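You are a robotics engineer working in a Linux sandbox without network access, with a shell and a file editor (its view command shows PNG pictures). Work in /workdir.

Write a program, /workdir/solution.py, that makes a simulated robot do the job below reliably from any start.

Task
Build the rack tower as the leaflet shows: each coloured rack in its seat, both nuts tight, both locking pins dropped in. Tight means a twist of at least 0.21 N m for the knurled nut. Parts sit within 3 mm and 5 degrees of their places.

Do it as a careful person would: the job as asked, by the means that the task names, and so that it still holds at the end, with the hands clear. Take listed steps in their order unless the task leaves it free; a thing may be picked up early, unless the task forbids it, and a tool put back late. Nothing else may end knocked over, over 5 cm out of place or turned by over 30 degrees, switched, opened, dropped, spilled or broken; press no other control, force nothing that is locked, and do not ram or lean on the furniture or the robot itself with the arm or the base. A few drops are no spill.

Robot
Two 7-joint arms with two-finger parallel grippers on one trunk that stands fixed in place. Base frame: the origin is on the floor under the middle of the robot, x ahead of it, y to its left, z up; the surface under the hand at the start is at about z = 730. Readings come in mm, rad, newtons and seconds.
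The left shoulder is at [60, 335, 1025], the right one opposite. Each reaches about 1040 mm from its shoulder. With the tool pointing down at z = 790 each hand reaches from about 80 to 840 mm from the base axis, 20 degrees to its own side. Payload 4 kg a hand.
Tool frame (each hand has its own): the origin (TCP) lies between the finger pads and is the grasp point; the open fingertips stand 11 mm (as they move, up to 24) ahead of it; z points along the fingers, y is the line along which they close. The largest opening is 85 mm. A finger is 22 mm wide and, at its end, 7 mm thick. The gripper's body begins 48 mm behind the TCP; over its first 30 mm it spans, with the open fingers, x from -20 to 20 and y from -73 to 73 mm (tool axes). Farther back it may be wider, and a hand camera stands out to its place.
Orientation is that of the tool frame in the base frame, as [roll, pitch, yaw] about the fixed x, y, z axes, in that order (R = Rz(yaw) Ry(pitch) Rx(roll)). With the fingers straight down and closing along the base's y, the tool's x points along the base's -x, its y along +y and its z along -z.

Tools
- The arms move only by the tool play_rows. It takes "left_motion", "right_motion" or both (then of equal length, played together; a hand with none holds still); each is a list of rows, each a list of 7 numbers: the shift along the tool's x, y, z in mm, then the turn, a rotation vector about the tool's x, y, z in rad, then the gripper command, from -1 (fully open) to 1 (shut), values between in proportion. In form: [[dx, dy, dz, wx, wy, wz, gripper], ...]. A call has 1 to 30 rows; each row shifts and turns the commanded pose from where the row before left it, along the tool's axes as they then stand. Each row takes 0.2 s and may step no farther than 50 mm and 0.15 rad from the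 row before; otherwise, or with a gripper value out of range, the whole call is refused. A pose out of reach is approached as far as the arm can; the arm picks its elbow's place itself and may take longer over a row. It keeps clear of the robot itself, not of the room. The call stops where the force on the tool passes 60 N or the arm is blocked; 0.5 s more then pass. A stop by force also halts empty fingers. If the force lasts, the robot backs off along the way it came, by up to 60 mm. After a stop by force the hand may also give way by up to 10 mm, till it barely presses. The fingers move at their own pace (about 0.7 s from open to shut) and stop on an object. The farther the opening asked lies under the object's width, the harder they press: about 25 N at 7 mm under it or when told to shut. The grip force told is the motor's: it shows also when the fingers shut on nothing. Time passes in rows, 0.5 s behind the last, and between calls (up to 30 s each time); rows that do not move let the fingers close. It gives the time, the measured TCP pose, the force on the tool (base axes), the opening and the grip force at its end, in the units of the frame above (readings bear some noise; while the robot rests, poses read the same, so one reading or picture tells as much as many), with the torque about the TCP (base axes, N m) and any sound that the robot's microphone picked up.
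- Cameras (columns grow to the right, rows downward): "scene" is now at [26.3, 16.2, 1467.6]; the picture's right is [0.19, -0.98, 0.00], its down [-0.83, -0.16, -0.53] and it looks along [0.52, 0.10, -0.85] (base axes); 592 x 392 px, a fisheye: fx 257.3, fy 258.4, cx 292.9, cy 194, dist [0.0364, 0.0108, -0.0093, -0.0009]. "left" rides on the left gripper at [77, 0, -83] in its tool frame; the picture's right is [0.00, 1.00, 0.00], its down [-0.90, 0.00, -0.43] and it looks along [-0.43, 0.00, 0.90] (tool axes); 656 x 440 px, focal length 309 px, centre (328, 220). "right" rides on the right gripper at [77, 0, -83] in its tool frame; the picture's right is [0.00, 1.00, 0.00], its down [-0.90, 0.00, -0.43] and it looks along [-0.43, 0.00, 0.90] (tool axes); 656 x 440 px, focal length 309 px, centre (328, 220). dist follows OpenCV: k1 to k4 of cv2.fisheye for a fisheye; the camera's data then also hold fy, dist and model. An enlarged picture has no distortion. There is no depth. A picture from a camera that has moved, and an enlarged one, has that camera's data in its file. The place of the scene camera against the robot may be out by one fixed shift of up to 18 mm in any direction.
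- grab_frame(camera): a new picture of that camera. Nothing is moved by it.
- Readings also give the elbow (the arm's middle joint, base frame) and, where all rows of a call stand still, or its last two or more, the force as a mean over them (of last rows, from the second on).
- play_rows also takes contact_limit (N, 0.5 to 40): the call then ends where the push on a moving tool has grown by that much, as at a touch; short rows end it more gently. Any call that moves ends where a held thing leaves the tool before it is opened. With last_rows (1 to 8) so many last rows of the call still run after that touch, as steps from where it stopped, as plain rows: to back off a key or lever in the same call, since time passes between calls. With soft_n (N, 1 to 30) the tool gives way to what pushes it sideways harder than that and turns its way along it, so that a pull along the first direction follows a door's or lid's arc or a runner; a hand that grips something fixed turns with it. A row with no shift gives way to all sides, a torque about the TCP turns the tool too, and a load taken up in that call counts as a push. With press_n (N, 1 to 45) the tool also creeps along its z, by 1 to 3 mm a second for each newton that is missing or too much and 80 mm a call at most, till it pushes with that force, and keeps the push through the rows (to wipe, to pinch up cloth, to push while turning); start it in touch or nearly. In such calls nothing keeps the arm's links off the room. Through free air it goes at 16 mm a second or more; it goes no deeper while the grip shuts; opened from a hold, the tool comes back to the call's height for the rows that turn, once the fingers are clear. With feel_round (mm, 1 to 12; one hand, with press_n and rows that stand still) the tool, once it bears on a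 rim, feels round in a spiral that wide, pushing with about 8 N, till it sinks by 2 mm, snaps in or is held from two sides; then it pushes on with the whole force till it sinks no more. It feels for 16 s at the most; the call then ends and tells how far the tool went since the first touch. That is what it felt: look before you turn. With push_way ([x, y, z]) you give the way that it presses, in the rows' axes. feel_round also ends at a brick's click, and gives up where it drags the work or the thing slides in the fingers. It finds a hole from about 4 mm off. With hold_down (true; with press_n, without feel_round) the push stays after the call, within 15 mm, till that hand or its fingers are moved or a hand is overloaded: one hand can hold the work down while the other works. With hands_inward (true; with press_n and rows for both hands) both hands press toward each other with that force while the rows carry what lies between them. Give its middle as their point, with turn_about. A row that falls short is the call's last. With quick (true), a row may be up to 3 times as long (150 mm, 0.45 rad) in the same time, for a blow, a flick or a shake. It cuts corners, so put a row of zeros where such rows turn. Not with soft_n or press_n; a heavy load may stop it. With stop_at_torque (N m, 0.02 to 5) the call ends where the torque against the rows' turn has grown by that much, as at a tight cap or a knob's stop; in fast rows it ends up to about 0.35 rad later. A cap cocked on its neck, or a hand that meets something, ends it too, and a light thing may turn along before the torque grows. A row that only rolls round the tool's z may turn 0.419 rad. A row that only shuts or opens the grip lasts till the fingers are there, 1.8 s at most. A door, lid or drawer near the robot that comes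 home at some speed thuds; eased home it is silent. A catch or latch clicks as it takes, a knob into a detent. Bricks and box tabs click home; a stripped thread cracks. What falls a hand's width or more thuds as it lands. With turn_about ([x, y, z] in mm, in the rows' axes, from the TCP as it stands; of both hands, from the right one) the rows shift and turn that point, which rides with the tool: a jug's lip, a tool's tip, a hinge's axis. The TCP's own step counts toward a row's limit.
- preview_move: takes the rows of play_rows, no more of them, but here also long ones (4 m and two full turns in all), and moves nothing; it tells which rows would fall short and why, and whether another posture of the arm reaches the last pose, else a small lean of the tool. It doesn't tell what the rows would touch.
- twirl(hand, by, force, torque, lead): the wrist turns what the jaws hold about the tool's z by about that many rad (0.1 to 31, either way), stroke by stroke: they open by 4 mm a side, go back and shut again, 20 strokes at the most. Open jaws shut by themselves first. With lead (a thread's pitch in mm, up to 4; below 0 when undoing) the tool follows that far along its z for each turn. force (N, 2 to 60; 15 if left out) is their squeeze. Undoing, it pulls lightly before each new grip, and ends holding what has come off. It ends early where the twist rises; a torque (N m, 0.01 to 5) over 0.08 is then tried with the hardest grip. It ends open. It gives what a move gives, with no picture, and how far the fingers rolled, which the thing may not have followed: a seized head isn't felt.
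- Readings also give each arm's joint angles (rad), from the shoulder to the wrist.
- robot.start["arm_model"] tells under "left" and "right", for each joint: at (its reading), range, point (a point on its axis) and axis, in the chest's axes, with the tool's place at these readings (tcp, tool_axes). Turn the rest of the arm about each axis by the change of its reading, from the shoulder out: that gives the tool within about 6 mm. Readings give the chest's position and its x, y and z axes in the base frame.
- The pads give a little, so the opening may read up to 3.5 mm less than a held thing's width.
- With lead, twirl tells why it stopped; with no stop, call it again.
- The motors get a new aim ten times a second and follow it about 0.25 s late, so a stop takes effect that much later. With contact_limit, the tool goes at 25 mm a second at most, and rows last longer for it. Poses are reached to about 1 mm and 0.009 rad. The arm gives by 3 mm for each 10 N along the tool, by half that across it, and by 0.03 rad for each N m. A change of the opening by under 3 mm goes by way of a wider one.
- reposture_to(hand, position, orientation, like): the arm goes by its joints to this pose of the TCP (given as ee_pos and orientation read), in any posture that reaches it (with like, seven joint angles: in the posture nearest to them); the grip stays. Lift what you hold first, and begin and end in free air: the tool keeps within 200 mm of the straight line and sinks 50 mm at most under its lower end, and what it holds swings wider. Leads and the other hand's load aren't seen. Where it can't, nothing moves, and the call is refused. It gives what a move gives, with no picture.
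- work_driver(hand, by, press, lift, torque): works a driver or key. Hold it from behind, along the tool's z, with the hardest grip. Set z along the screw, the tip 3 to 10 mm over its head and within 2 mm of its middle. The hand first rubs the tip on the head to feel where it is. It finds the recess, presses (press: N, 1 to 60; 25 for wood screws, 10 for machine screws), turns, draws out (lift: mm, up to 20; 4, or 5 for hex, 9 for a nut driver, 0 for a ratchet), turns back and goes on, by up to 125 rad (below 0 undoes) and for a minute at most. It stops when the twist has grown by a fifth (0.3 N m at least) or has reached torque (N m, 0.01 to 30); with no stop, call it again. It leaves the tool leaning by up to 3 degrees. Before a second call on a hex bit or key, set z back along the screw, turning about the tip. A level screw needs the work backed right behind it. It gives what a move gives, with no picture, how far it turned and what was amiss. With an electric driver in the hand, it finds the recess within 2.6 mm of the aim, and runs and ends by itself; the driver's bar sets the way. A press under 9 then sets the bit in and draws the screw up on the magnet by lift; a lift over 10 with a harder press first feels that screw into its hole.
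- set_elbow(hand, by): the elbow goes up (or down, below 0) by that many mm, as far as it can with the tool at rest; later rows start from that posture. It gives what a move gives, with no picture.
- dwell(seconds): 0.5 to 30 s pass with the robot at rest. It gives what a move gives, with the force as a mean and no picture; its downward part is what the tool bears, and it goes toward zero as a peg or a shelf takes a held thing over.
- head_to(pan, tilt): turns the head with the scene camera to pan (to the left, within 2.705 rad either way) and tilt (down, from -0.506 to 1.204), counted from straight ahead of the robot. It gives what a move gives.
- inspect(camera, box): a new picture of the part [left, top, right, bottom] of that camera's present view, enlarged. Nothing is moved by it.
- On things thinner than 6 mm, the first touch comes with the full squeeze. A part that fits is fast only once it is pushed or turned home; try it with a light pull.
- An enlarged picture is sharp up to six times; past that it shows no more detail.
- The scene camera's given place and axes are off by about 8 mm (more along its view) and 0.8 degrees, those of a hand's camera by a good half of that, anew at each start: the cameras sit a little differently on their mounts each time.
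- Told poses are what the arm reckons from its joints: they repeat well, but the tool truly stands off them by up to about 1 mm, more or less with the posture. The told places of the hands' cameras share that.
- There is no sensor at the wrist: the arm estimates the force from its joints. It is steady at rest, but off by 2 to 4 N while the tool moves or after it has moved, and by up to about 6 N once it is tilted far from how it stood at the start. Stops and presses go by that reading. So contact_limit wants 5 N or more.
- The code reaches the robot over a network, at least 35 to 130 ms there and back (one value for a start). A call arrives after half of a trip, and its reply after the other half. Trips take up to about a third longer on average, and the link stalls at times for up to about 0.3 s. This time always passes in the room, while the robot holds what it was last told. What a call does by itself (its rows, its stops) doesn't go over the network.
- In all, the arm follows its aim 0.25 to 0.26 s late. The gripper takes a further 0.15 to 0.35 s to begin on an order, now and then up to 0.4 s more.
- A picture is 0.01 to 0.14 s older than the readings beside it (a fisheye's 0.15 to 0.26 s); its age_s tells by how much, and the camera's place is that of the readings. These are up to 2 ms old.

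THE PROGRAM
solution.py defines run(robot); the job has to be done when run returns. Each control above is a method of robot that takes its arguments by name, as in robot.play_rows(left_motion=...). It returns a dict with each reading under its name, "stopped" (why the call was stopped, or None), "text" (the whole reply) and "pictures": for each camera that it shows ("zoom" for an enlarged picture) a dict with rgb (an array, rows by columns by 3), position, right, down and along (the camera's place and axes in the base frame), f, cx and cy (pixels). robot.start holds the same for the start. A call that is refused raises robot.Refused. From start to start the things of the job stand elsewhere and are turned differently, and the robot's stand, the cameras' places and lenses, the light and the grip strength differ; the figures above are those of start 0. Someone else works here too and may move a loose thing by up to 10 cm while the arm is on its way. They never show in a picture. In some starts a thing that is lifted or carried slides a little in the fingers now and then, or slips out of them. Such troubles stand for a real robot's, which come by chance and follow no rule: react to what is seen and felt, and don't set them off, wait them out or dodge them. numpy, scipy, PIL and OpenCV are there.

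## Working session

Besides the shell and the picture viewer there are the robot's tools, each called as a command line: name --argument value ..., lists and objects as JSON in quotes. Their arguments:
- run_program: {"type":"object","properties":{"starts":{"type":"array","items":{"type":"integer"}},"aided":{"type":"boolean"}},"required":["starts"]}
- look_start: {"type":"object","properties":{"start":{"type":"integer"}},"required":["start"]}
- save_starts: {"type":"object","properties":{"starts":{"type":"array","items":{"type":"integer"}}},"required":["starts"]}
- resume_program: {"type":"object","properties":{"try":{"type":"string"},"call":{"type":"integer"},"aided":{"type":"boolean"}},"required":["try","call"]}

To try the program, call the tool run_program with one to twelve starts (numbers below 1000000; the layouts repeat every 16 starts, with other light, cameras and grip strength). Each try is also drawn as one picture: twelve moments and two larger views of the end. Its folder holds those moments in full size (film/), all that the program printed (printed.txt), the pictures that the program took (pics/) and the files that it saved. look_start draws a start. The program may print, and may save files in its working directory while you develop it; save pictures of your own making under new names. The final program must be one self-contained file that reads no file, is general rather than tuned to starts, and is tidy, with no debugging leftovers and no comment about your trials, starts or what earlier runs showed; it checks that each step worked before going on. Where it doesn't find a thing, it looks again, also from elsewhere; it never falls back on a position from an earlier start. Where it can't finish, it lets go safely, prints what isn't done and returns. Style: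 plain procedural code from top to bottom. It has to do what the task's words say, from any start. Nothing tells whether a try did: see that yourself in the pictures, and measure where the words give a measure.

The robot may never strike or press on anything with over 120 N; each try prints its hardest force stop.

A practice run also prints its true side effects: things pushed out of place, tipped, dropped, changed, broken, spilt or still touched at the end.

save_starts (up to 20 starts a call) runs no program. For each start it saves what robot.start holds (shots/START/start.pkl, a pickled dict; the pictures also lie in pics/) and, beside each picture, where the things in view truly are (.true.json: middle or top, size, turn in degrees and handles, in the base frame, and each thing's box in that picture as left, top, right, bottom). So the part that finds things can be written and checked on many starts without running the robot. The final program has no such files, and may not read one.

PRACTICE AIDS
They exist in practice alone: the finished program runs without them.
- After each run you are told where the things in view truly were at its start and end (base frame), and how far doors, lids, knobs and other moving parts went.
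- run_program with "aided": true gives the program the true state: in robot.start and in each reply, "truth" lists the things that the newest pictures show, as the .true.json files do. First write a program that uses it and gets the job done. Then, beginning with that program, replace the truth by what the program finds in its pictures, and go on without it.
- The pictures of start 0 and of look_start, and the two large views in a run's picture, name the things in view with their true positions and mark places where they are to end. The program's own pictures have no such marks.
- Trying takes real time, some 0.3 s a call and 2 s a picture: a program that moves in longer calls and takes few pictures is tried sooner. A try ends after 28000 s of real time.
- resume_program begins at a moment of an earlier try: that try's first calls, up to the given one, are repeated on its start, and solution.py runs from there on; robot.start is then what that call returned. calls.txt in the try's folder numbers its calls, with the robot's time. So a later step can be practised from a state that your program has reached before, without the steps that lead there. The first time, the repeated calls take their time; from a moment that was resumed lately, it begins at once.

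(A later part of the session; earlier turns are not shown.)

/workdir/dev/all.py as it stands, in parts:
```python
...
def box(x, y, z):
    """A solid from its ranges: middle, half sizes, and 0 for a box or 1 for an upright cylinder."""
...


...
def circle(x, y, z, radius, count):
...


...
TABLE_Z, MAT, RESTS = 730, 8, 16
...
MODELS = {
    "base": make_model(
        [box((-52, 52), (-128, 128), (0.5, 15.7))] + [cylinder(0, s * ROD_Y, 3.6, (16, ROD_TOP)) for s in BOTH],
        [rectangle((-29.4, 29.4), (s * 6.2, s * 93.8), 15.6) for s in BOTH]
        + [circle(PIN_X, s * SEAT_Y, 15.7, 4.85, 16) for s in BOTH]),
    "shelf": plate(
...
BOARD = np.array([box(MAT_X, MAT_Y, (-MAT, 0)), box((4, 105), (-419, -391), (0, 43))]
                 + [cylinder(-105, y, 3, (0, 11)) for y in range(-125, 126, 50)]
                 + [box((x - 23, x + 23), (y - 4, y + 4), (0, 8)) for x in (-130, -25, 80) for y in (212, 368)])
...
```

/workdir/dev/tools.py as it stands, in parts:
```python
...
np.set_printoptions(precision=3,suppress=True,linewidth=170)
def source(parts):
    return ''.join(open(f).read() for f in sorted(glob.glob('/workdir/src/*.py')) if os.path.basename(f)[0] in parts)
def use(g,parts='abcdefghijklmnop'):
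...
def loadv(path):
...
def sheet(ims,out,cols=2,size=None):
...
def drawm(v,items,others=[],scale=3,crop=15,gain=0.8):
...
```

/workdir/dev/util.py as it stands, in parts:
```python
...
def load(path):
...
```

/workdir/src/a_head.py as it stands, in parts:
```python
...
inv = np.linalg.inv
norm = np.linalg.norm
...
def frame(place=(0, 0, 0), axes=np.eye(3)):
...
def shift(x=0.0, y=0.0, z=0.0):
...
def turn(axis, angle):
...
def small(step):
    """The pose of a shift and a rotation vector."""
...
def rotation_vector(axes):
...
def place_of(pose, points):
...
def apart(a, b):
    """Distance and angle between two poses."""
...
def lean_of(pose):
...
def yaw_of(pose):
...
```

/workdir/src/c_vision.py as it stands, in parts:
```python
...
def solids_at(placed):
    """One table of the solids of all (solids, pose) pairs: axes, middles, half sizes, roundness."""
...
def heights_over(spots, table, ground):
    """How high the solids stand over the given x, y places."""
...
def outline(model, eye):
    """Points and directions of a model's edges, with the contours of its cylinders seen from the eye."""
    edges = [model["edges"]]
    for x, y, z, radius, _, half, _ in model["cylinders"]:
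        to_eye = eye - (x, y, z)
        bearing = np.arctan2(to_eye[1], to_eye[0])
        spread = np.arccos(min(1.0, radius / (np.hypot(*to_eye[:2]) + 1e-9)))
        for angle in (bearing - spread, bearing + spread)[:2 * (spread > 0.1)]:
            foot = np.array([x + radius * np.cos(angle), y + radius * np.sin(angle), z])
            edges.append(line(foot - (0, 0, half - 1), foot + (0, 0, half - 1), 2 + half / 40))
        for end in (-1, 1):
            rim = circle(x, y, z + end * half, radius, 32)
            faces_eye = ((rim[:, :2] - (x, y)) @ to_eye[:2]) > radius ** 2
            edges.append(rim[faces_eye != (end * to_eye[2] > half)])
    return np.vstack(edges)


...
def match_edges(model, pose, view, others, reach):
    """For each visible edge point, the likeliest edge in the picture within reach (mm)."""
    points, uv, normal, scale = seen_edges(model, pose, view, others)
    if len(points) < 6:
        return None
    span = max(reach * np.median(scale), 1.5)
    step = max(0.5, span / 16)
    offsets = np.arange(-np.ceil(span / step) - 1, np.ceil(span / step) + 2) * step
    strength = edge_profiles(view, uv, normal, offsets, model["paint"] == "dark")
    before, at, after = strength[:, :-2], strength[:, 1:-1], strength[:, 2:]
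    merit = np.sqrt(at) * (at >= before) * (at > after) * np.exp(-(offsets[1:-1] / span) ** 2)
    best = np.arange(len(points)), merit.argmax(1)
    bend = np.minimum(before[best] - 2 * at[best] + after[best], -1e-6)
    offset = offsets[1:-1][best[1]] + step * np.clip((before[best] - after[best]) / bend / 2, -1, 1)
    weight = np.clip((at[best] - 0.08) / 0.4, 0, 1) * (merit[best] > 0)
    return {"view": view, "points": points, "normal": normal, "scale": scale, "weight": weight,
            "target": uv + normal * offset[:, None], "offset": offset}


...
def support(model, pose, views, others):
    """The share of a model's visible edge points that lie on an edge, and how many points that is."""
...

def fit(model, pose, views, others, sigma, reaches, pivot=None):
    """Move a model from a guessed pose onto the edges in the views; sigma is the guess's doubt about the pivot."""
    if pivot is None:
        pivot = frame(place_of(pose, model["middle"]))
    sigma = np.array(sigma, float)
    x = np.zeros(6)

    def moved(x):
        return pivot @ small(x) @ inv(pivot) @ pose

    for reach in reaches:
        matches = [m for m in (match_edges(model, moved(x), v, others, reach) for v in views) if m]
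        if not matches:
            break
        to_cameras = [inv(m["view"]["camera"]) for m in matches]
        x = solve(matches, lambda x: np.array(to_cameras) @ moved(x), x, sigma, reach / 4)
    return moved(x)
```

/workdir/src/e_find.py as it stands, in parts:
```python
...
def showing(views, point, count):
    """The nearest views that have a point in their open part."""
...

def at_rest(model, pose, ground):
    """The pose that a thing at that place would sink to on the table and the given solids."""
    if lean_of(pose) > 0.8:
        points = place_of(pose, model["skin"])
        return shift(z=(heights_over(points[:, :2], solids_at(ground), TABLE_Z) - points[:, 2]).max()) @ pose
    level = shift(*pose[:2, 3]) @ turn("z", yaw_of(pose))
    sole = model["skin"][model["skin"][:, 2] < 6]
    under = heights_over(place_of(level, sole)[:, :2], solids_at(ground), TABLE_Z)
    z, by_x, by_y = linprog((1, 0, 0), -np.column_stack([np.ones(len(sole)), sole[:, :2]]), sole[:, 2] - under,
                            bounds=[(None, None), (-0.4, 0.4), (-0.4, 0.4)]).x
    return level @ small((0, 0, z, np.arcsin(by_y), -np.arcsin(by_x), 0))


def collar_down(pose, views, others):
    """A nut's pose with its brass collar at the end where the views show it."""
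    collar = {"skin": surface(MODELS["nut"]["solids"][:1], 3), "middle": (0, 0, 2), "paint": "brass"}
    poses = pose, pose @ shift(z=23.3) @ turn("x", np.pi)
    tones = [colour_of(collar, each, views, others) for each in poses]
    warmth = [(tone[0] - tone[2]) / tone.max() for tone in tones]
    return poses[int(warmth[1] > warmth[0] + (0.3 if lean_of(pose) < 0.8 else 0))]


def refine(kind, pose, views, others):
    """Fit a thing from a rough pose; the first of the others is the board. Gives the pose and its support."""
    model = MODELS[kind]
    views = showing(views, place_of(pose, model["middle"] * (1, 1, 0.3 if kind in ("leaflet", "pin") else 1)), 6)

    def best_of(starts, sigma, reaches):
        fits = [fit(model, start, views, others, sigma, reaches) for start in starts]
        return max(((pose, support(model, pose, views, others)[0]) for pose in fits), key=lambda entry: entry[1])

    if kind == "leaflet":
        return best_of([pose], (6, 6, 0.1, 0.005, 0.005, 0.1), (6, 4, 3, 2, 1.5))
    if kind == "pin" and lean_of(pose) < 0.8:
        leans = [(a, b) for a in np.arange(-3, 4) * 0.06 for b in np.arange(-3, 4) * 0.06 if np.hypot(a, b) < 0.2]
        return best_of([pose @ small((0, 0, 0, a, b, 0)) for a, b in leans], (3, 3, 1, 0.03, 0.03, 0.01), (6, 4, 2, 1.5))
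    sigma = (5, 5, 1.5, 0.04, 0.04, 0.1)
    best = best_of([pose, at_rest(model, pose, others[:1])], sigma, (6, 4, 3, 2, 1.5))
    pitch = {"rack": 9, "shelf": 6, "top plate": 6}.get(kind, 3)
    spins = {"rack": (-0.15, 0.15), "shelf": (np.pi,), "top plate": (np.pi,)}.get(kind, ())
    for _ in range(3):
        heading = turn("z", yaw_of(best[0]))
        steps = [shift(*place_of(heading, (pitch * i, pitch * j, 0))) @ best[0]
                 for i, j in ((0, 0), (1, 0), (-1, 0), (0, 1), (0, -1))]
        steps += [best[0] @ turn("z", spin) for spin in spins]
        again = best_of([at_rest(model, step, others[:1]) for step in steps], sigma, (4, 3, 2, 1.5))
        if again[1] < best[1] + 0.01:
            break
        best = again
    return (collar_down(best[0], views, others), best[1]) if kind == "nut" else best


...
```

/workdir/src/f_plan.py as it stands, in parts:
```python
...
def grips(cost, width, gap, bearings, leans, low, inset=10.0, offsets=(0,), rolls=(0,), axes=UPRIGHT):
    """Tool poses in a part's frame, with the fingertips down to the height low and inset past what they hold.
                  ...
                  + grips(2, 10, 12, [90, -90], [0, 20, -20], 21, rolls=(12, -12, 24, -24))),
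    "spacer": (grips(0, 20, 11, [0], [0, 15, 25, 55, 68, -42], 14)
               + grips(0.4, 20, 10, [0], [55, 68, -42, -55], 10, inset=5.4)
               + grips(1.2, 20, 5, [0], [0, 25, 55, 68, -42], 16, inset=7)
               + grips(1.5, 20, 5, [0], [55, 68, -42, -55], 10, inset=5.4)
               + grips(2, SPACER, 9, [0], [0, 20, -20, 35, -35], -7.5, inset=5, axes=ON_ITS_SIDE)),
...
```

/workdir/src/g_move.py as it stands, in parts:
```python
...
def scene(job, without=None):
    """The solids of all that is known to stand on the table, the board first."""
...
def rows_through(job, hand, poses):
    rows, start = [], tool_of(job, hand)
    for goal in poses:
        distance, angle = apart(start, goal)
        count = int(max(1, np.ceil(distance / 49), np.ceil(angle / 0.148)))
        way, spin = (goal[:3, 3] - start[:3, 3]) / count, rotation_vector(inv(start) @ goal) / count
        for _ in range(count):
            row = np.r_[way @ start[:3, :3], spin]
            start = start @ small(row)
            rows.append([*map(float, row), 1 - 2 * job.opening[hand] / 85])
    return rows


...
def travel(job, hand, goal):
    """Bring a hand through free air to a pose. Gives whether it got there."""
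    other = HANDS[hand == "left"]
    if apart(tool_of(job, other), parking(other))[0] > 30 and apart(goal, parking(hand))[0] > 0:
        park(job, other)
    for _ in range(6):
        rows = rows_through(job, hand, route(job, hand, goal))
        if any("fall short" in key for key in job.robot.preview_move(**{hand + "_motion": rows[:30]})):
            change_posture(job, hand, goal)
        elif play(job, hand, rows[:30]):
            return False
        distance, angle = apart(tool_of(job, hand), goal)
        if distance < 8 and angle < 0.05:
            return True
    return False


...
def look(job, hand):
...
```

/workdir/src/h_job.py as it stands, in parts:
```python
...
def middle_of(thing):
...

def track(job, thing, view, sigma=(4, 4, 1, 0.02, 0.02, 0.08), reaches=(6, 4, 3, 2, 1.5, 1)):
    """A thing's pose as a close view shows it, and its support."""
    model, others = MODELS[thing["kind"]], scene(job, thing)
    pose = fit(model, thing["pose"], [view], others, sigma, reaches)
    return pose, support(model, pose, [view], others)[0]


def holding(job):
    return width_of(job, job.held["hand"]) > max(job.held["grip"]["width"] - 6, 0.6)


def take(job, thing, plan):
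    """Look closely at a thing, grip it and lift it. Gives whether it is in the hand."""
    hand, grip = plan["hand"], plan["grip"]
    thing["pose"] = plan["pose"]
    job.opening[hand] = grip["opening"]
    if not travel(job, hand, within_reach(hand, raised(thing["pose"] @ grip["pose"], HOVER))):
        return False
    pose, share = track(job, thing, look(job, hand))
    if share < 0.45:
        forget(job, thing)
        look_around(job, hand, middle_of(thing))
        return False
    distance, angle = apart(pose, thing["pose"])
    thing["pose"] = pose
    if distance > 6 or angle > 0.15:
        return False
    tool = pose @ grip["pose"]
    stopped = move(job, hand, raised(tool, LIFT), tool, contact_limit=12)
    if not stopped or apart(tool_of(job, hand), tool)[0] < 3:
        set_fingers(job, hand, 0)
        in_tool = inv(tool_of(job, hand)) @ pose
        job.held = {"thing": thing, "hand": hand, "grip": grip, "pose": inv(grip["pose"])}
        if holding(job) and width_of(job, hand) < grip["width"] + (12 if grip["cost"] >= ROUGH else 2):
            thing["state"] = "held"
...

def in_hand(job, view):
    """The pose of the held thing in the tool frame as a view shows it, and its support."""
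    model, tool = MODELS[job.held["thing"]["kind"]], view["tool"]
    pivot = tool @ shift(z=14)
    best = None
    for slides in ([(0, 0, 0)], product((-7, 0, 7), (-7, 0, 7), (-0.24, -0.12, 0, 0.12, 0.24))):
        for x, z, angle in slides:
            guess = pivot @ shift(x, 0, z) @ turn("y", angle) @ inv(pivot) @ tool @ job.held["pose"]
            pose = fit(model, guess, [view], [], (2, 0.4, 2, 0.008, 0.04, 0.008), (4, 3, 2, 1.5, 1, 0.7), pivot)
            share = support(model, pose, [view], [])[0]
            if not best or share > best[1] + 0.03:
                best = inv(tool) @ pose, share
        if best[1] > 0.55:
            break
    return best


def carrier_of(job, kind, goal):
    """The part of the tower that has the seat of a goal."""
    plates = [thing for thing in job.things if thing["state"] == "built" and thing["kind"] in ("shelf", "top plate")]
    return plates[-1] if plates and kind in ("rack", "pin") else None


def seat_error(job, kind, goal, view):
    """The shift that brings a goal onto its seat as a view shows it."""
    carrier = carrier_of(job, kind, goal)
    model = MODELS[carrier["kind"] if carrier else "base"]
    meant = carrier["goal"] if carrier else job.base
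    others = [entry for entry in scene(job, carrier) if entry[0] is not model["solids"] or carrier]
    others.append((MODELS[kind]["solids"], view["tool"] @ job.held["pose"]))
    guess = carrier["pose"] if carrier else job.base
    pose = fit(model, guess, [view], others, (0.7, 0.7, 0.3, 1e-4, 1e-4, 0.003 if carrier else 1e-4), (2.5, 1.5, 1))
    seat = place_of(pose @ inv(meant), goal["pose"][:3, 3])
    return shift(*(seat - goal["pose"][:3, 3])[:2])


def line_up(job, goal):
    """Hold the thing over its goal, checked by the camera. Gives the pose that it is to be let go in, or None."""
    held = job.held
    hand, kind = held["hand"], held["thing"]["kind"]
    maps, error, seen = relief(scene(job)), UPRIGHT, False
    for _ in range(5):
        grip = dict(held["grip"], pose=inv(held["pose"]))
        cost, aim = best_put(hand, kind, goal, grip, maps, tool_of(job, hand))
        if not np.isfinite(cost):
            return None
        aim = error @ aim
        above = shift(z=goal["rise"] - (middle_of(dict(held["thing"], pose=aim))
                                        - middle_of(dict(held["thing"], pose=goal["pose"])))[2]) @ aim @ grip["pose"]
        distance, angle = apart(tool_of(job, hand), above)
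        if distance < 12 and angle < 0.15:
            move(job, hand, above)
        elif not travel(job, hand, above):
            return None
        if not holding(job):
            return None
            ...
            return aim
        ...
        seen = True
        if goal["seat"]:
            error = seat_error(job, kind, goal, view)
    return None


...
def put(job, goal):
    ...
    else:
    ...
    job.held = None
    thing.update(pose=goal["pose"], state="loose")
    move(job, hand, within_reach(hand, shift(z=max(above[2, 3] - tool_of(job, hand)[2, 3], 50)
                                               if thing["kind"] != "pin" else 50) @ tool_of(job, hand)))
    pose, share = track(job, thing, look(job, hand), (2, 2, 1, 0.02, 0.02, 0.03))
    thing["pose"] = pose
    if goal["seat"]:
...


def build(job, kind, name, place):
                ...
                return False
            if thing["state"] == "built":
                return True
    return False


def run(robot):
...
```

run_program --starts '[0]' --aided true

```text
start 0: the program ran to its end; ended at 0 s after 0 calls; force stops 0; side effects: none; picture: runs/009_start0/film.png
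truly, at the start (base frame, mm): blue half rack middle [728.0, -249.0, 756.0], turned -172.0 degrees; tower spacer middle [580.0, -94.0, 759.0], turned -138.0 degrees; red half rack middle [345.0, -109.0, 758.0], turned 65.0 degrees; tower spacer middle [389.0, 65.0, 759.0], turned 82.0 degrees; tower shelf middle [431.0, 370.0, 763.0], turned -90.0 degrees; yellow half rack middle [672.0, -137.0, 760.0], turned -167.0 degrees; tower spacer middle [315.0, 43.0, 751.0], turned -97.0 degrees; green half rack middle [468.0, -242.0, 760.0], turned 59.0 degrees; tower spacer middle [329.0, 304.0, 751.0], turned -10.0 degrees; tower shelf middle [536.0, 370.0, 763.0], turned -90.0 degrees; white half rack middle [602.0, -236.0, 760.0], turned -113.0 degrees; tower spacer middle [450.0, 50.0, 759.0], turned -32.0 degrees; pink half rack middle [540.0, -423.0, 752.0], turned -10.0 degrees; tower spacer middle [624.0, 237.0, 759.0], turned -40.0 degrees; tower top plate middle [676.0, 442.0, 766.0], turned 108.0 degrees; locking pin middle [594.0, -326.0, 831.0], turned -90.0 degrees
truly, at the end (base frame, mm): blue half rack middle [728.0, -249.0, 756.0], turned -172.0 degrees; tower spacer middle [580.0, -94.0, 759.0], turned -138.0 degrees; red half rack middle [345.0, -109.0, 758.0], turned 65.0 degrees; tower spacer middle [389.0, 65.0, 759.0], turned 82.0 degrees; tower shelf middle [431.0, 370.0, 763.0], turned -90.0 degrees; yellow half rack middle [672.0, -137.0, 760.0], turned -167.0 degrees; tower spacer middle [315.0, 43.0, 751.0], turned -97.0 degrees; green half rack middle [468.0, -242.0, 760.0], turned 59.0 degrees; tower spacer middle [329.0, 304.0, 751.0], turned -10.0 degrees; tower shelf middle [536.0, 370.0, 763.0], turned -90.0 degrees; white half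 rack middle [602.0, -236.0, 760.0], turned -113.0 degrees; tower spacer middle [450.0, 50.0, 759.0], turned -32.0 degrees; pink half rack middle [540.0, -423.0, 752.0], turned -10.0 degrees; tower spacer middle [624.0, 237.0, 759.0], turned -40.0 degrees; tower top plate middle [676.0, 442.0, 766.0], turned 108.0 degrees; locking pin middle [594.0, -326.0, 831.0], turned -90.0 degrees
ess_time(); r = inner(*a, **k); after(r, time.process_time() - t, *a, **k); return r
                                 ~~~~~^^^^^^^^^
  File "solution.py", line 1086, in travel
    rows = rows_through(job, hand, route(job, hand, goal))
                                   ~~~~~^^^^^^^^^^^^^^^^^
  File "solution.py", line 1062, in route
    return poses[int(apart(poses[0], fine[0])[0] < 1):] + [goal] * (apart(poses[-1], goal)[0] > 1)
                                                          ~~~~~~~^~~~~~~~~~~~~~~~~~~~~~~~~~~~~~~~~
TypeError: can't multiply sequence by non-int of type 'numpy.bool'
```

```bash
cd /workdir; python3 - <<'E'
s=open('src/g_move.py').read()
s=s.replace("    return poses[int(apart(poses[0], fine[0])[0] < 1):] + [goal] * (apart(poses[-1], goal)[0] > 1)","    return poses + [goal]")
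s=s.replace("count = int(max(1, np.ceil(distance / 49), np.ceil(angle / 0.148)))","count = int(np.ceil(max(distance / 49, angle / 0.148) - 1e-3))")
s=s.replace("""        way, spin = (goal[:3, 3] - start[:3, 3]) / count, rotation_vector(inv(start) @ goal) / count
        for _ in range(count):
            row = np.r_[way @ start[:3, :3], spin]
""","""        way, spin = goal[:3, 3] - start[:3, 3], rotation_vector(inv(start) @ goal)
        for _ in range(count):
            row = np.r_[way @ start[:3, :3], spin] / count
""")
s=s.replace("""        if any("fall short" in key""","""        if not rows:
            return True
        if any("fall short" in key""")
open('src/g_move.py','w').write(s)
E
python3 dev/mk.py last=5
```

```text
(no output)
```

run_program --starts '[0]' --aided true

```text
start 0: the program ran to its end; ended at 190 s after 131 calls; force stops 0; side effects: tower spacer is still touched; picture: runs/010_start0/film.png
truly, at the start (base frame, mm): blue half rack middle [728.0, -249.0, 756.0], turned -172.0 degrees; tower spacer middle [580.0, -94.0, 759.0], turned -138.0 degrees; red half rack middle [345.0, -109.0, 758.0], turned 65.0 degrees; tower spacer middle [389.0, 65.0, 759.0], turned 82.0 degrees; tower shelf middle [431.0, 370.0, 763.0], turned -90.0 degrees; yellow half rack middle [672.0, -137.0, 760.0], turned -167.0 degrees; tower spacer middle [315.0, 43.0, 751.0], turned -97.0 degrees; green half rack middle [468.0, -242.0, 760.0], turned 59.0 degrees; tower spacer middle [329.0, 304.0, 751.0], turned -10.0 degrees; tower shelf middle [536.0, 370.0, 763.0], turned -90.0 degrees; white half rack middle [602.0, -236.0, 760.0], turned -113.0 degrees; tower spacer middle [450.0, 50.0, 759.0], turned -32.0 degrees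; pink half rack middle [540.0, -423.0, 752.0], turned -10.0 degrees; tower spacer middle [624.0, 237.0, 759.0], turned -40.0 degrees; tower top plate middle [676.0, 442.0, 766.0], turned 108.0 degrees; locking pin middle [594.0, -326.0, 831.0], turned -90.0 degrees
truly, at the end (base frame, mm): blue half rack middle [728.0, -249.0, 756.0], turned -172.0 degrees; tower spacer middle [580.0, -94.0, 759.0], turned -138.0 degrees; red half rack middle [345.0, -109.0, 758.0], turned 65.0 degrees; tower spacer middle [389.0, 65.0, 759.0], turned 82.0 degrees; tower shelf middle [431.0, 370.0, 763.0], turned -90.0 degrees; yellow half rack middle [672.0, -137.0, 760.0], turned -167.0 degrees; tower spacer middle [571.0, 188.0, 953.0], turned 94.0 degrees; green half rack middle [468.0, -242.0, 760.0], turned 59.0 degrees; tower spacer middle [329.0, 304.0, 751.0], turned -10.0 degrees; tower shelf middle [536.0, 370.0, 763.0], turned -90.0 degrees; white half rack middle [602.0, -236.0, 760.0], turned -113.0 degrees; tower spacer middle [450.0, 50.0, 759.0], turned -32.0 degrees; pink half rack middle [540.0, -423.0, 752.0], turned -10.0 degrees; tower spacer middle [624.0, 237.0, 759.0], turned -40.0 degrees; tower top plate middle [676.0, 442.0, 766.0], turned 108.0 degrees; locking pin middle [594.0, -326.0, 831.0], turned -90.0 degrees
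Not done: ('spacer', 'spacer', (0, 112, 16))
```

```bash
cd /workdir; cat runs/010_start0/log.txt
```

```text
68   travel right True [ 324.  -80. 1033.] [ 0.9 -0.7  0.5 -0.1  0.1 -0. ] [ 0.17  0.04 -0.9   1.97  0.47  0.99 -1.3 ]
110 STOCK 20 views 44s {}
110 base [569.79  80.86 738.05] [array([-0.37,  0.53,  0.12]), array([ 0.38, -0.54, -0.13])]
110 == step 1 call 84 ('spacer', 'spacer', (0, 112, 16))
110 take spacer [314.  44. 732.] right cost 0.8 lean [-0. 42.  0.] seat
144  v21 track spacer [314.  44. 732.] [ 1.  -0.  -2.2  1.  -3.6 -8.6] sup 0.64 true[-2.  2.  0.] tilt 0
144   took False w 42.4
144 take spacer [315.  44. 730.] right cost 0.8 lean [-0. 42.  0.] seat
149  v22 track spacer [315.  44. 730.] [ 0.2 -3.6 -3.7 -5.3 -3.4 -2.1] sup 0.86 true[-1.  4.  4.] tilt 0
149   #93 play_rows {'contact_limit': 12} F [-1.3 -0.4  2.1] w 42.4 
155   took True w 19.5
162  v23 in_hand [-3.3  0.2 -0.7 -0.1  3.3  0.1] sup 0.63 0.3s true[ 2. -6.  0.] tilt 2
162   seat [-1.01  0.52  0.  ]
164  v24 in_hand [ 0.7  0.1  0.6  0.  -3.5 -0. ] sup 0.67 0.0s true[ 3. -7.  1.] tilt 5
164   seat [-0.28 -1.58  0.  ]
167  v25 in_hand [-0.2  0.   0.2 -0.  -0.4  0. ] sup 0.59 0.0s true[ 3. -7.  2.] tilt 2
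167   seat [-0.9   0.29  0.  ]
168   #107 play_rows {'contact_limit': 10} F [-0.8  1.   3.3] w 19.5 stopped in row 1 (right hand): the force on the tool changed by as much as was asked; the commanded pose now lies on the row's line, as far along as the tool got
170   left 164.1 off [  0.2   1.1 164.1   0.3  -0.    0.2]
172  v26 in_hand [-0.1 -0.1  0.1  0.1  0.5 -0. ] sup 0.62 0.0s true[ 2. -6.  1.] tilt 1
172   seat [-0.71  0.52  0.  ]
174   #113 play_rows {'contact_limit': 10} F [-0.7  1.3  3.8] w 19.5 stopped in row 1 (right hand): the force on the tool changed by as much as was asked; the commanded pose now lies on the row's line, as far along as the tool got
175   left 164.1 off [ -0.2   0.5 164.1   0.2   0.   -0.3]
178  v27 in_hand [  3.7  -0.   -1.9  -0.  -12.8   0. ] sup 0.65 0.3s true[ 2. -4.  2.] tilt 2
178   seat [-0.68  0.28  0.  ]
182  v28 in_hand [-0.7  0.1 -2.1 -0.1  4.8  0.1] sup 0.69 0.0s true[ 1. -3.  1.] tilt 11
182   seat [-0.86  0.65  0.  ]
184  v29 in_hand [-1.2 -0.   2.7 -0.   5.1  0. ] sup 0.72 0.0s true[ 0. -6.  2.] tilt 6
184   seat [-1.2   0.59  0.  ]
187  v30 in_hand [-0.5  0.  -0.   0.2  2.6 -0.1] sup 0.72 0.0s true[-0. -5.  1.] tilt 1
187   seat [-1.03  0.78  0.  ]
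190  v31 in_hand [-0.   0.2  1.4 -0.  -1.8  0. ] sup 0.66 0.0s true[ 3. -6.  2.] tilt 2
190   seat [-0.92  0.5   0.  ]
190 END cpu 66 calls 131 views 31
```

```bash
cd /workdir; cat > dev/rv.py <<'E'
from data import *
use(globals(),'abcdefgh')
def lv(run,n):
    path=f'/workdir/runs/{run}/v{n:03}'; v=loadv(path); p=pickle.load(open(path+'.pkl','rb')); v['camera']=p['camera']; v['tool']=p['tool']
    v['gripper']=(v['gripper'][0],p['tool']); v['truth']=p['truth']; job=SimpleNamespace(**p['state']); job.now=p['reading']
    if job.base is not None: job.fixed=[(BOARD,job.base),(MODELS['base']['solids'],job.base)]
    return v,job
def raw(v,box=(178,60,478,360),scale=2,gain=.6):
    return cv2.resize((255*(v['rgb'][box[1]:box[3],box[0]:box[2]]/255)**gain).astype('u1'),None,fx=scale,fy=scale,interpolation=cv2.INTER_CUBIC)
E
python3 - <<'E'
import sys; sys.path.insert(0,'dev')
from rv import *
ims=[]
for n in (21,22,23,25):
    v,job=lv('010_start0',n); ims.append((255*(v['rgb']/255)**.6).astype('u1'))
sheet(ims,'view/a.png',2)
E
```

```text
(no output)
```

View /workdir/view/a.png

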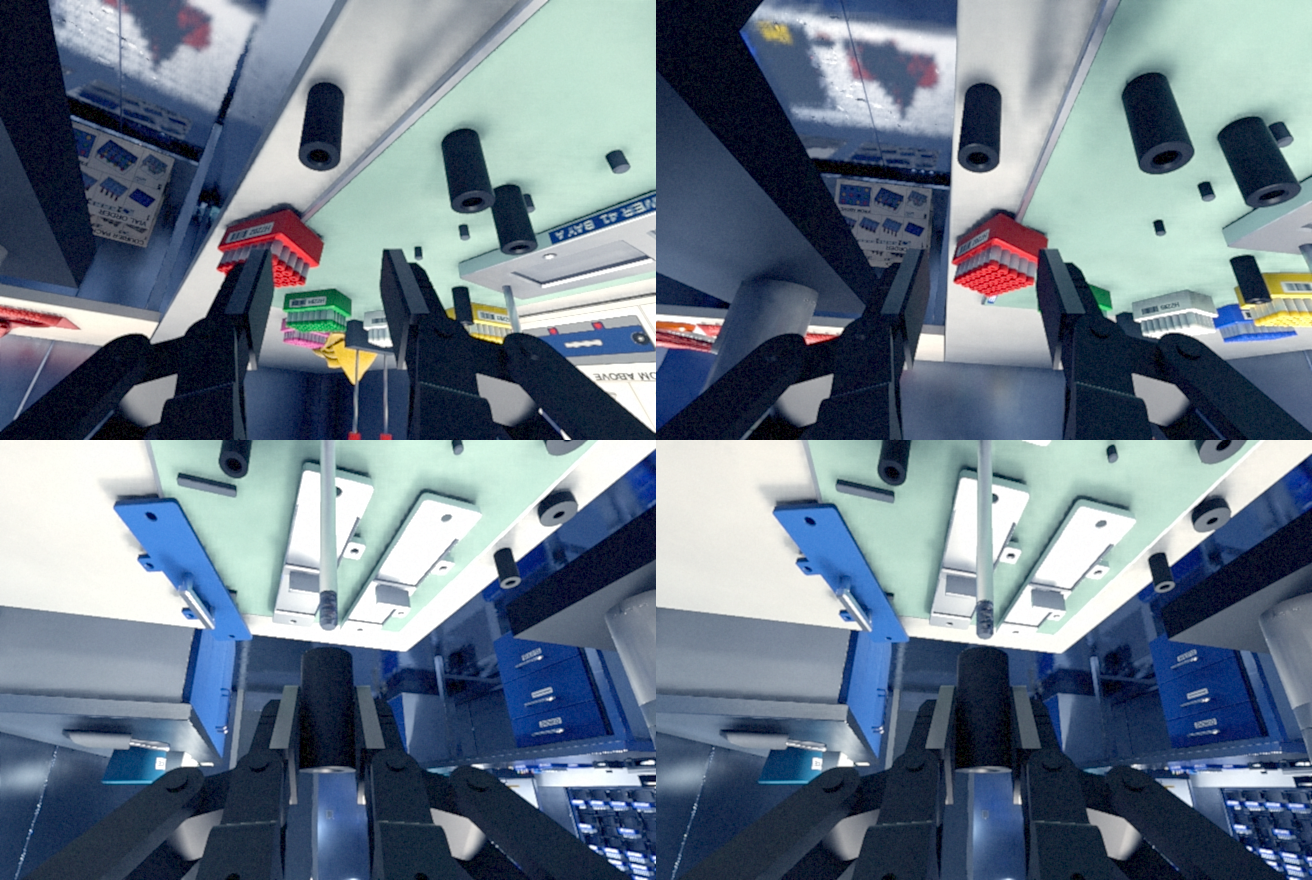

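```bash
cd /workdir; python3 - <<'E'
import sys; sys.path.insert(0,'dev')
from rv import *
ims=[]; M=MODELS['spacer']
for n in (21,22):
    v,job=lv('010_start0',n)
    for t in v['truth']:
        if 'spacer' in t['name'] and t['centre'][0]<500:
            P=shift(*t['centre'])@shift(z=-21); Q=fit(M,P,[v],[],(4,4,.01,1e-4,1e-4,1e-4),(4,3,2,1.5,1)); m=match_edges(M,Q,v,[],1.5)
            if m is None: continue
            print(n,t['centre'],(Q-P)[:3,3],round(support(M,Q,[v],[])[0],2),'mean outward px',np.average(m['offset'],weights=m['weight']).round(2),'scale',m['scale'].mean().round(1))
            ims.append(drawm(v,[(M,Q)],scale=4,crop=8,gain=.5))
v,job=lv('010_start0',23); Q=v['tool']@inv(job.held['grip']['pose']); ims.append(drawm(v,[(M,Q)],scale=3,crop=8,gain=.4)); ims.append(drawm(v,[(MODELS['base'],job.base)],scale=2,crop=8,gain=1))
sheet(ims,'view/a.png',8,(240,400))
for t in job.things: print(t['name'],middle_of(t).round(1),np.degrees(lean_of(t['pose'])).round(1),end='; ')
E
```

```text
21 [389.0, 65.0, 759.0] [ 0.989  0.205 -0.001] 0.65 mean outward px -0.63 scale 1.9
21 [315.0, 43.0, 751.0] [ 0.872 -0.279 -0.001] 0.72 mean outward px -0.65 scale 2.0
21 [450.0, 50.0, 759.0] [ 1.327  0.108 -0.001] 0.65 mean outward px -0.63 scale 1.6
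22 [389.0, 65.0, 759.0] [ 0.514 -0.113 -0.001] 0.86 mean outward px -0.45 scale 2.3
22 [315.0, 43.0, 751.0] [ 0.474 -0.798 -0.001] 0.72 mean outward px -0.6 scale 2.0
22 [450.0, 50.0, 759.0] [ 1.186 -0.234 -0.001] 0.8 mean outward px -0.56 scale 2.0
pin [ 594.6 -325.1  832.4] 1.1; pin [ 654.2 -324.9  829.8] 1.0; leaflet [840.2  55.  863.4] 30.4; top plate [675.8 442.8 765.6] 3.3; shelf [430.5 370.9 763.9] 0.3; shelf [535.6 371.  763.5] 1.0; yellow rack [ 671.6 -136.   759.9] 0.3; white rack [ 601.5 -235.3  760.1] 0.7; green rack [ 467.9 -241.4  760.3] 0.2; pink rack [ 539.9 -421.8  753. ] 1.0; red rack [ 344.6 -108.4  758.4] 7.7; blue rack [ 727.7 -248.6  756.1] 5.9; spacer [388.5  66.  757.6] 0.6; nut [399.1 173.1 746.4] 4.6; spacer [580.  -93.2 758.4] 0.8; spacer [449.7  51.2 758.1] 0.7; spacer [623.6 238.3 757.8] 0.7; nut [336.  233.7 739. ] 0.9; spacer [328.7 304.7 753.1] 2.2; spacer [315.6  39.1 747.4] 2.1; 
```

View /workdir/view/a.png

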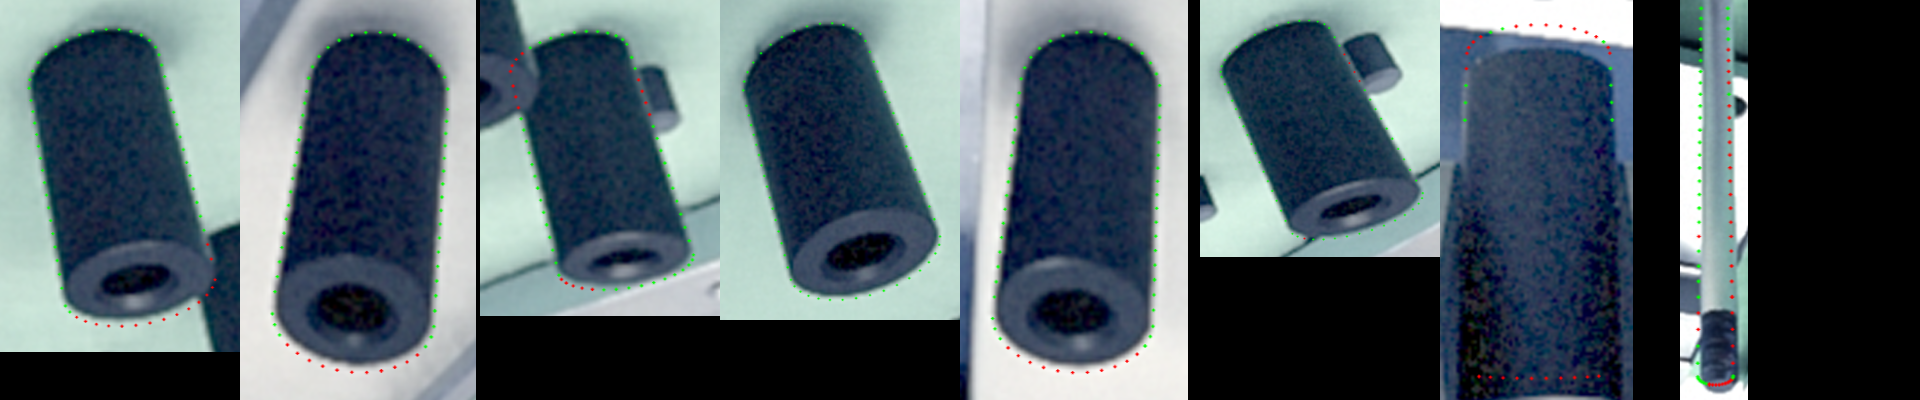

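```bash
cd /workdir; python3 - <<'E'
import re
s=open('src/e_find.py').read()
a=s.index('def at_rest'); b=s.index('def collar_down')
s=s[:a]+'''def at_rest(model, pose, ground):
    """The pose that a thing at that place would sink to on the table and the given solids."""
    for _ in range(2):
        middle = place_of(pose, model["middle"])
        points = place_of(pose, model["skin"])
        points = points[points[:, 2] < points[:, 2].min() + 25]
        gaps = points[:, 2] - heights_over(points[:, :2], solids_at(ground), TABLE_Z)
        z, by_x, by_y = linprog((1, 0, 0), -np.column_stack([np.ones(len(points)), (points - middle)[:, :2]]), gaps,
                                bounds=[(None, None), (-0.3, 0.3), (-0.3, 0.3)]).x
        pose = frame(middle) @ small((0, 0, z, by_y, -by_x, 0)) @ frame(-middle) @ pose
    return pose


def settled(model, pose, views, others, reaches):
    """A thing's pose fitted in plan; on flat ground its height and tilt are taken from that."""
    rest = at_rest(model, pose, others[:1])
    sunk = norm(place_of(rest, model["skin"]) - place_of(pose, model["skin"]), axis=1).max()
    if abs(np.sin(2 * lean_of(rest))) < 0.08 and sunk < 5.5 and not clashes_with(model, rest, others[1:]):
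        return fit(model, rest, views, others, (4, 4, 0.02, 2e-4, 2e-4, 0.08), reaches)
    return fit(model, shift(z=max(TABLE_Z - place_of(pose, model["skin"])[:, 2].min(), 0)) @ pose, views, others,
               (4, 4, 0.1, 0.004, 0.004, 0.08), reaches)


'''.replace(" and not clashes_with(model, rest, others[1:])","")+s[b:]
s=s.replace('''    return (collar_down(best[0], views, others), best[1]) if kind == "nut" else best
''','''    pose = collar_down(best[0], views, others) if kind == "nut" else best[0]
    return settled(model, pose, views, others, (2, 1.5)), best[1]
''')
open('src/e_find.py','w').write(s)
s=open('src/c_vision.py').read()
s=s.replace('''sigma, reaches, pivot=None):''','''sigma, reaches, pivot=None, x=np.zeros(6)):''').replace('''    sigma = np.array(sigma, float)
    x = np.zeros(6)
''','''    sigma = np.array(sigma, float)
''')
s=s.replace('''            rim = circle(x, y, z + end * half, radius, 32)''','''            rim = circle(x, y, z + end * (half - 0.3), radius - 0.3, 32)''').replace("> radius ** 2\n","> (radius - 0.3) ** 2\n")
s=s.replace('''    weight = np.clip((at[best] - 0.08)''','''    offset += 0.4 * (model["paint"] == "dark")
    weight = np.clip((at[best] - 0.08)''')
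open('src/c_vision.py','w').write(s)
s=open('src/f_plan.py').read()
s=s.replace('''[0, 15, 25, 55, 68, -42], 14)''','''[0, 15, 25, 55, 68], 14)''').replace('''grips(0.4, 20, 10, [0], [55, 68, -42, -55], 10, inset=5.4)''','''grips(0.4, 20, 10, [0], [55, 68], 10, inset=5.4)''').replace('''[0, 25, 55, 68, -42], 16, inset=7)''','''[0, 25, 55, 68], 16, inset=7)''').replace('''grips(1.5, 20, 5, [0], [55, 68, -42, -55], 10, inset=5.4)''','''grips(1.5, 20, 5, [0], [55, 68], 10, inset=5.4)
               + grips(2, 20, 8, [0], [-25, -42, -55, -68], 10, inset=5.4)''')
open('src/f_plan.py','w').write(s)
s=open('src/h_job.py').read()
a=s.index('def track'); b=s.index('def holding')
s=s[:a]+'''def track(job, thing, view):
    """A thing's pose as a close view shows it, and its support."""
    model, others = MODELS[thing["kind"]], scene(job, thing)
    pose = settled(model, thing["pose"], [view], others, (6, 4, 3, 2, 1.5, 1))
    return pose, support(model, pose, [view], others)[0]


'''+s[b:]
a=s.index('def in_hand'); b=s.index('def carrier_of')
s=s[:a]+'''def in_hand(job, view):
    """The pose of the held thing in the tool frame, and its support; it counts as slid only if the view says so."""
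    model, tool = MODELS[job.held["thing"]["kind"]], view["tool"]

    def fitted(sigma, start):
        pose = fit(model, tool @ job.held["pose"], [view], [], sigma, (4, 3, 2, 1.5, 1, 1), tool @ shift(z=14), start)
        return inv(tool) @ pose, support(model, pose, [view], [])[0]

    firm = fitted((0.12, 0.08, 0.12, 0.001, 0.002, 0.001), np.zeros(6))
    starts = [(0, 0, 0)] if firm[1] > 0.65 else product((0, -7, 7), (0, -7, 7), (0, -0.1, 0.1, -0.25, 0.25))
    slid = max((fitted((1, 0.1, 1, 0.002, 0.03, 0.002), np.array([x, 0, z, 0, angle, 0])) for x, z, angle in starts),
               key=lambda entry: entry[1])
    return slid if slid[1] > firm[1] + 0.12 else firm


'''+s[b:]
s=s.replace("(0.7, 0.7, 0.3, 1e-4, 1e-4, 0.003 if carrier else 1e-4), (2.5, 1.5, 1))","(0.25, 0.25, 0.05, 1e-4, 1e-4, 1e-3 if carrier else 1e-4), (2, 1.5, 1))")
s=s.replace('''    pose, share = track(job, thing, look(job, hand), (2, 2, 1, 0.02, 0.02, 0.03))
''','''    pose, share = track(job, thing, look(job, hand))
''')
s=s.replace('''    pose = settled(model, thing["pose"], [view], others, (6, 4, 3, 2, 1.5, 1))
''','''    if thing["state"] == "built":
        pose = fit(model, thing["pose"], [view], others, (1, 1, 0.1, 0.002, 0.002, 0.01), (4, 3, 2, 1.5, 1))
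    else:
        pose = settled(model, thing["pose"], [view], others, (6, 4, 3, 2, 1.5, 1))
''')
s=s.replace('''thing.update(pose=goal["pose"], state="loose")''','''thing.update(pose=goal["pose"], goal=goal["pose"], state="built" if goal["seat"] else "loose")''').replace('''    if goal["seat"]:
        thing.update(state="built", goal=goal["pose"])
''','')
s=s.replace('''    distance, angle = apart(pose, thing["pose"])
    thing["pose"] = pose
    if distance > 6 or angle > 0.15:
''','''    if thing["kind"] in ("spacer", "nut", "pin"):
        pose = pose @ turn("z", -yaw_of(inv(thing["pose"]) @ pose))
    distance, angle = apart(pose, thing["pose"])
    thing["pose"] = pose
    if distance > 6 or angle > 0.15:
''')
open('src/h_job.py','w').write(s)
E
sed -i "s/^def source/def _x(): pass\ndef source/" dev/tools.py; python3 dev/mk.py from=runs/010_start0 step=1 last=5; python3 - <<'E'
import sys; sys.path.insert(0,'/workdir/dev')
from rv import *
for n in (21,22):
    v,job=lv('010_start0',n)
    for t in job.things:
        if t['kind'] in('spacer','rack') and showing([v],middle_of(t),1) and norm(middle_of(t)-v['camera'][:3,3])<330:
            t0=time.time(); p,s=track(job,t,v); mid=place_of(p,MODELS[t['kind']]['middle']); T=min(v['truth'],key=lambda x:norm(mid-x['centre'])); print(n,t['name'],(mid-T['centre']).round(1),np.degrees(lean_of(p)).round(1),T['tilt'],round(s,2),round(time.time()-t0,2))
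E
```

```text
["110 == step 1 call 84 ('spacer', 'spacer', (0, 112, 16))\n"]
21 spacer [0.2 0.6 0.1] 0.0 0 0.77 0.01
21 spacer [0.5 0.7 0. ] 0.0 0 0.75 0.01
21 spacer [0.6 0.3 0. ] 0.0 0 0.84 0.01
22 red rack [-2.8  1.4  0.4] 7.7 9 0.49 0.03
22 spacer [0.2 0.2 0.1] 0.0 0 0.84 0.01
22 spacer [ 1.  -0.2  0.1] 0.0 0 0.8 0.01
22 spacer [ 0.4 -0.3  0. ] 0.0 0 0.84 0.01
```

resume_program --try "010_start0" --call 84 --aided true

```text
start 0: the program ran to its end; ended at 282 s after 98 calls; force stops 0; side effects: none; picture: runs/011_start0/film.png
truly, at the start (base frame, mm): blue half rack middle [728.0, -249.0, 756.0], turned -172.0 degrees; tower spacer middle [580.0, -94.0, 759.0], turned -138.0 degrees; red half rack middle [345.0, -109.0, 758.0], turned 65.0 degrees; tower spacer middle [389.0, 65.0, 759.0], turned 82.0 degrees; tower shelf middle [431.0, 370.0, 763.0], turned -90.0 degrees; yellow half rack middle [672.0, -137.0, 760.0], turned -167.0 degrees; tower spacer middle [315.0, 43.0, 751.0], turned -97.0 degrees; green half rack middle [468.0, -242.0, 760.0], turned 59.0 degrees; tower spacer middle [329.0, 304.0, 751.0], turned -10.0 degrees; tower shelf middle [536.0, 370.0, 763.0], turned -90.0 degrees; white half rack middle [602.0, -236.0, 760.0], turned -113.0 degrees; tower spacer middle [450.0, 50.0, 759.0], turned -32.0 degrees; pink half rack middle [540.0, -423.0, 752.0], turned -10.0 degrees; tower spacer middle [624.0, 237.0, 759.0], turned -40.0 degrees; tower top plate middle [676.0, 442.0, 766.0], turned 108.0 degrees; locking pin middle [594.0, -326.0, 831.0], turned -90.0 degrees
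truly, at the end (base frame, mm): blue half rack middle [570.0, 130.0, 770.0], turned -90.0 degrees; tower spacer middle [580.0, -94.0, 759.0], turned -138.0 degrees; red half rack middle [570.0, 31.0, 770.0], turned 90.0 degrees; tower shelf middle [431.0, 370.0, 763.0], turned -90.0 degrees; yellow half rack middle [672.0, -137.0, 760.0], turned -167.0 degrees; tower spacer middle [315.0, 43.0, 751.0], turned -97.0 degrees; green half rack middle [468.0, -242.0, 760.0], turned 59.0 degrees; tower spacer middle [329.0, 304.0, 751.0], turned -10.0 degrees; tower shelf middle [562.0, 80.0, 813.0], turned -90.0 degrees; white half rack middle [602.0, -236.0, 760.0], turned -112.0 degrees; tower spacer middle [450.0, 50.0, 759.0], turned -32.0 degrees; pink half rack middle [540.0, -423.0, 752.0], turned -10.0 degrees; tower top plate middle [676.0, 442.0, 766.0], turned 108.0 degrees; locking pin middle [594.0, -326.0, 831.0], turned -90.0 degrees; locking pin middle [654.0, -326.0, 831.0], turned -90.0 degrees; knurled nut middle [336.0, 233.0, 739.0], turned 179.0 degrees
Not done: ('spacer', 'spacer', (0, 112, 67))
```

```bash
cd /workdir; cat runs/011*/log.txt | cut -c1-200
```

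```text
110 == step 1 call 0 ('spacer', 'spacer', (0, 112, 16))
110 take spacer [314.  44. 732.] right cost 1.2 lean [ -0. -55.  -0.] seat
119  v1 track spacer [314.  44. 732.] [ 0.7  0.4 -2.3 -5.4 -8.2 -0. ] sup 0.58 true[-0. -1. -0.] tilt 0
119   took False w 42.4
119 take spacer [624. 239. 737.] left cost 1.3 lean [ -0. -55.  -0.] seat
132  v2 track spacer [624. 239. 737.] [ 0.5  0.3  1.3 -0.6  0.4 -0. ] sup 0.62 true[-0. -2. -0.] tilt 0
132   #11 play_rows {'contact_limit': 12} F [-2.4 -0.5  3. ] w 42.0 
139   took True w 19.5
143  v3 in_hand [ 1.1 -0.1  0.5  0.  -0.5  0. ] sup 0.59 0.3s true[-0. -1. -1.] tilt 1
143   seat [0.18 0.35 0.  ]
144   #19 play_rows {'contact_limit': 10} F [-4.  -0.9  6. ] w 19.5 
152   left 0.8 off [ 0.1 -0.4  0.8  0.1  0.1 -0.1]
156  v4 track spacer [570. 193. 754.] [0.1 0.2 0.  0.1 0.  0. ] sup 0.84 true[ 0. -2. -0.] tilt 0
156 == step 2 call 23 ('spacer', 'spacer', (0, -112, 16))
156 take spacer [388.  66. 737.] right cost 1.4 lean [ -0. -55.  -0.] seat
170  v5 track spacer [388.  66. 737.] [-0.1 -0.3  1.4 -0.4 -0.4 -0. ] sup 0.71 true[ 1. -1. -0.] tilt 0
170   #30 play_rows {'contact_limit': 12} F [-0.1 -0.9  3.4] w 42.4 
177   took True w 19.9
181  v6 in_hand [ 0.2 -0.1  0.2  0.   0.1  0. ] sup 0.50 0.4s true[ 1. -1.  1.] tilt 0
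181   seat [-0.09  0.03  0.  ]
182   #38 play_rows {'contact_limit': 10} F [-0.3  0.9  4.4] w 19.9 
190   left -0.4 off [-0.4  0.8 -0.4 -0.1  0.  -0. ]
194  v7 track spacer [570. -31. 754.] [ 0.1  0.6 -0.   0.1 -0.   0. ] sup 0.82 true[-0. -0. -0.] tilt 0
194 == step 3 call 42 ('rack', 'blue rack', (0, 50, 12))
194 take blue rack [ 725. -249.  734.] right cost 0.4 lean [ 20. -20.  88.] seat
200  v8 track blue rack [ 725. -249.  734.] [ 0.6  0.3 -0.   0.   0.1 -0.1] sup 0.84 true[-0. -1. -0.] tilt 6
200   #47 play_rows {'contact_limit': 12} F [0.  1.  4.2] w 75.2 
207   took True w 53.1
213  v9 in_hand [ 0.1  0.2  0.1  0.  -0.1  0. ] sup 0.80 0.0s true[ 1. -1. -1.] tilt 1
213   seat [-0.01 -0.1   0.  ]
214   #55 play_rows {'contact_limit': 10} F [-1.1  1.3  2.6] w 53.1 
216   left -1.1 off [ 0.4  0.3 -1.1  0.2 -0.4  0. ]
220  v10 track blue rack [570. 131. 750.] [ 0.   0.3 -0.1 -0.  -0.  -0.2] sup 0.77 true[ 0. -1. -2.] tilt 0
220 == step 4 call 59 ('rack', 'red rack', (0, -50, 12))
220 take red rack [ 348. -108.  737.] left cost 0.1 lean [-9.  9. 90.] seat
232  v11 track red rack [ 348. -108.  737.] [-0.5  0.5 -0.   0.1 -0.3  0.4] sup 0.76 true[ 1. -1. -0.] tilt 9
232   #66 play_rows {'contact_limit': 12} F [0.  0.3 0.2] w 75.6 
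238   took True w 53.1
243  v12 in_hand [ 0.2  0.   0.2  0.  -0.1 -0. ] sup 0.69 0.0s true[ 1.  0. -1.] tilt 1
243   seat [-0.12 -0.17  0.  ]
244   #74 play_rows {'contact_limit': 10} F [ 0.6 -1.2  0.4] w 53.1 
246   left -1.0 off [-0.6  0.  -1.  -0.1 -0.   0.1]
250  v13 track red rack [570.  31. 750.] [-1.   2.4 -0.1  0.1 -0.  -0.4] sup 0.87 true[ 1. -2. -2.] tilt 0
250 == step 5 call 78 ('shelf', 'shelf', (0, 0, 58))
250 take shelf [544. 371. 746.] left cost 0.0 lean [-0.  0.  0.] seat
255  v14 track shelf [544. 371. 746.] [ 0.7 -0.2 -0.1 -0.  -1.   0.2] sup 0.80 true[-0. -1. -0.] tilt 0
255   #83 play_rows {'contact_limit': 12} F [0.4 0.5 1. ] w 27.3 
261   took True w 6.1
266  v15 in_hand [ 0.3 -0.1  5.1  0.1  2.7 -0. ] sup 0.69 1.2s true[-1. -1. -1.] tilt 3
266   seat [0.16 0.17 0.  ]
269  v16 in_hand [ 0.1 -0.   0.1  0.   0.  -0. ] sup 0.65 1.4s true[ 0. -0. -1.] tilt 0
269   seat [0.15 0.03 0.  ]
272   #94 play_rows {'contact_limit': 10} F [0.9 1.1 0.5] w 6.1 
278   left 0.2 off [ 0.9  0.2  0.3  0.  -0.3  0.1]
282  v17 track shelf [570.  81. 796.] [ 0.7  0.3 -0.   0.  -0.   0.2] sup 0.81 true[ 0. -1. -1.] tilt 0
282 END cpu 14 calls 98 views 17
```

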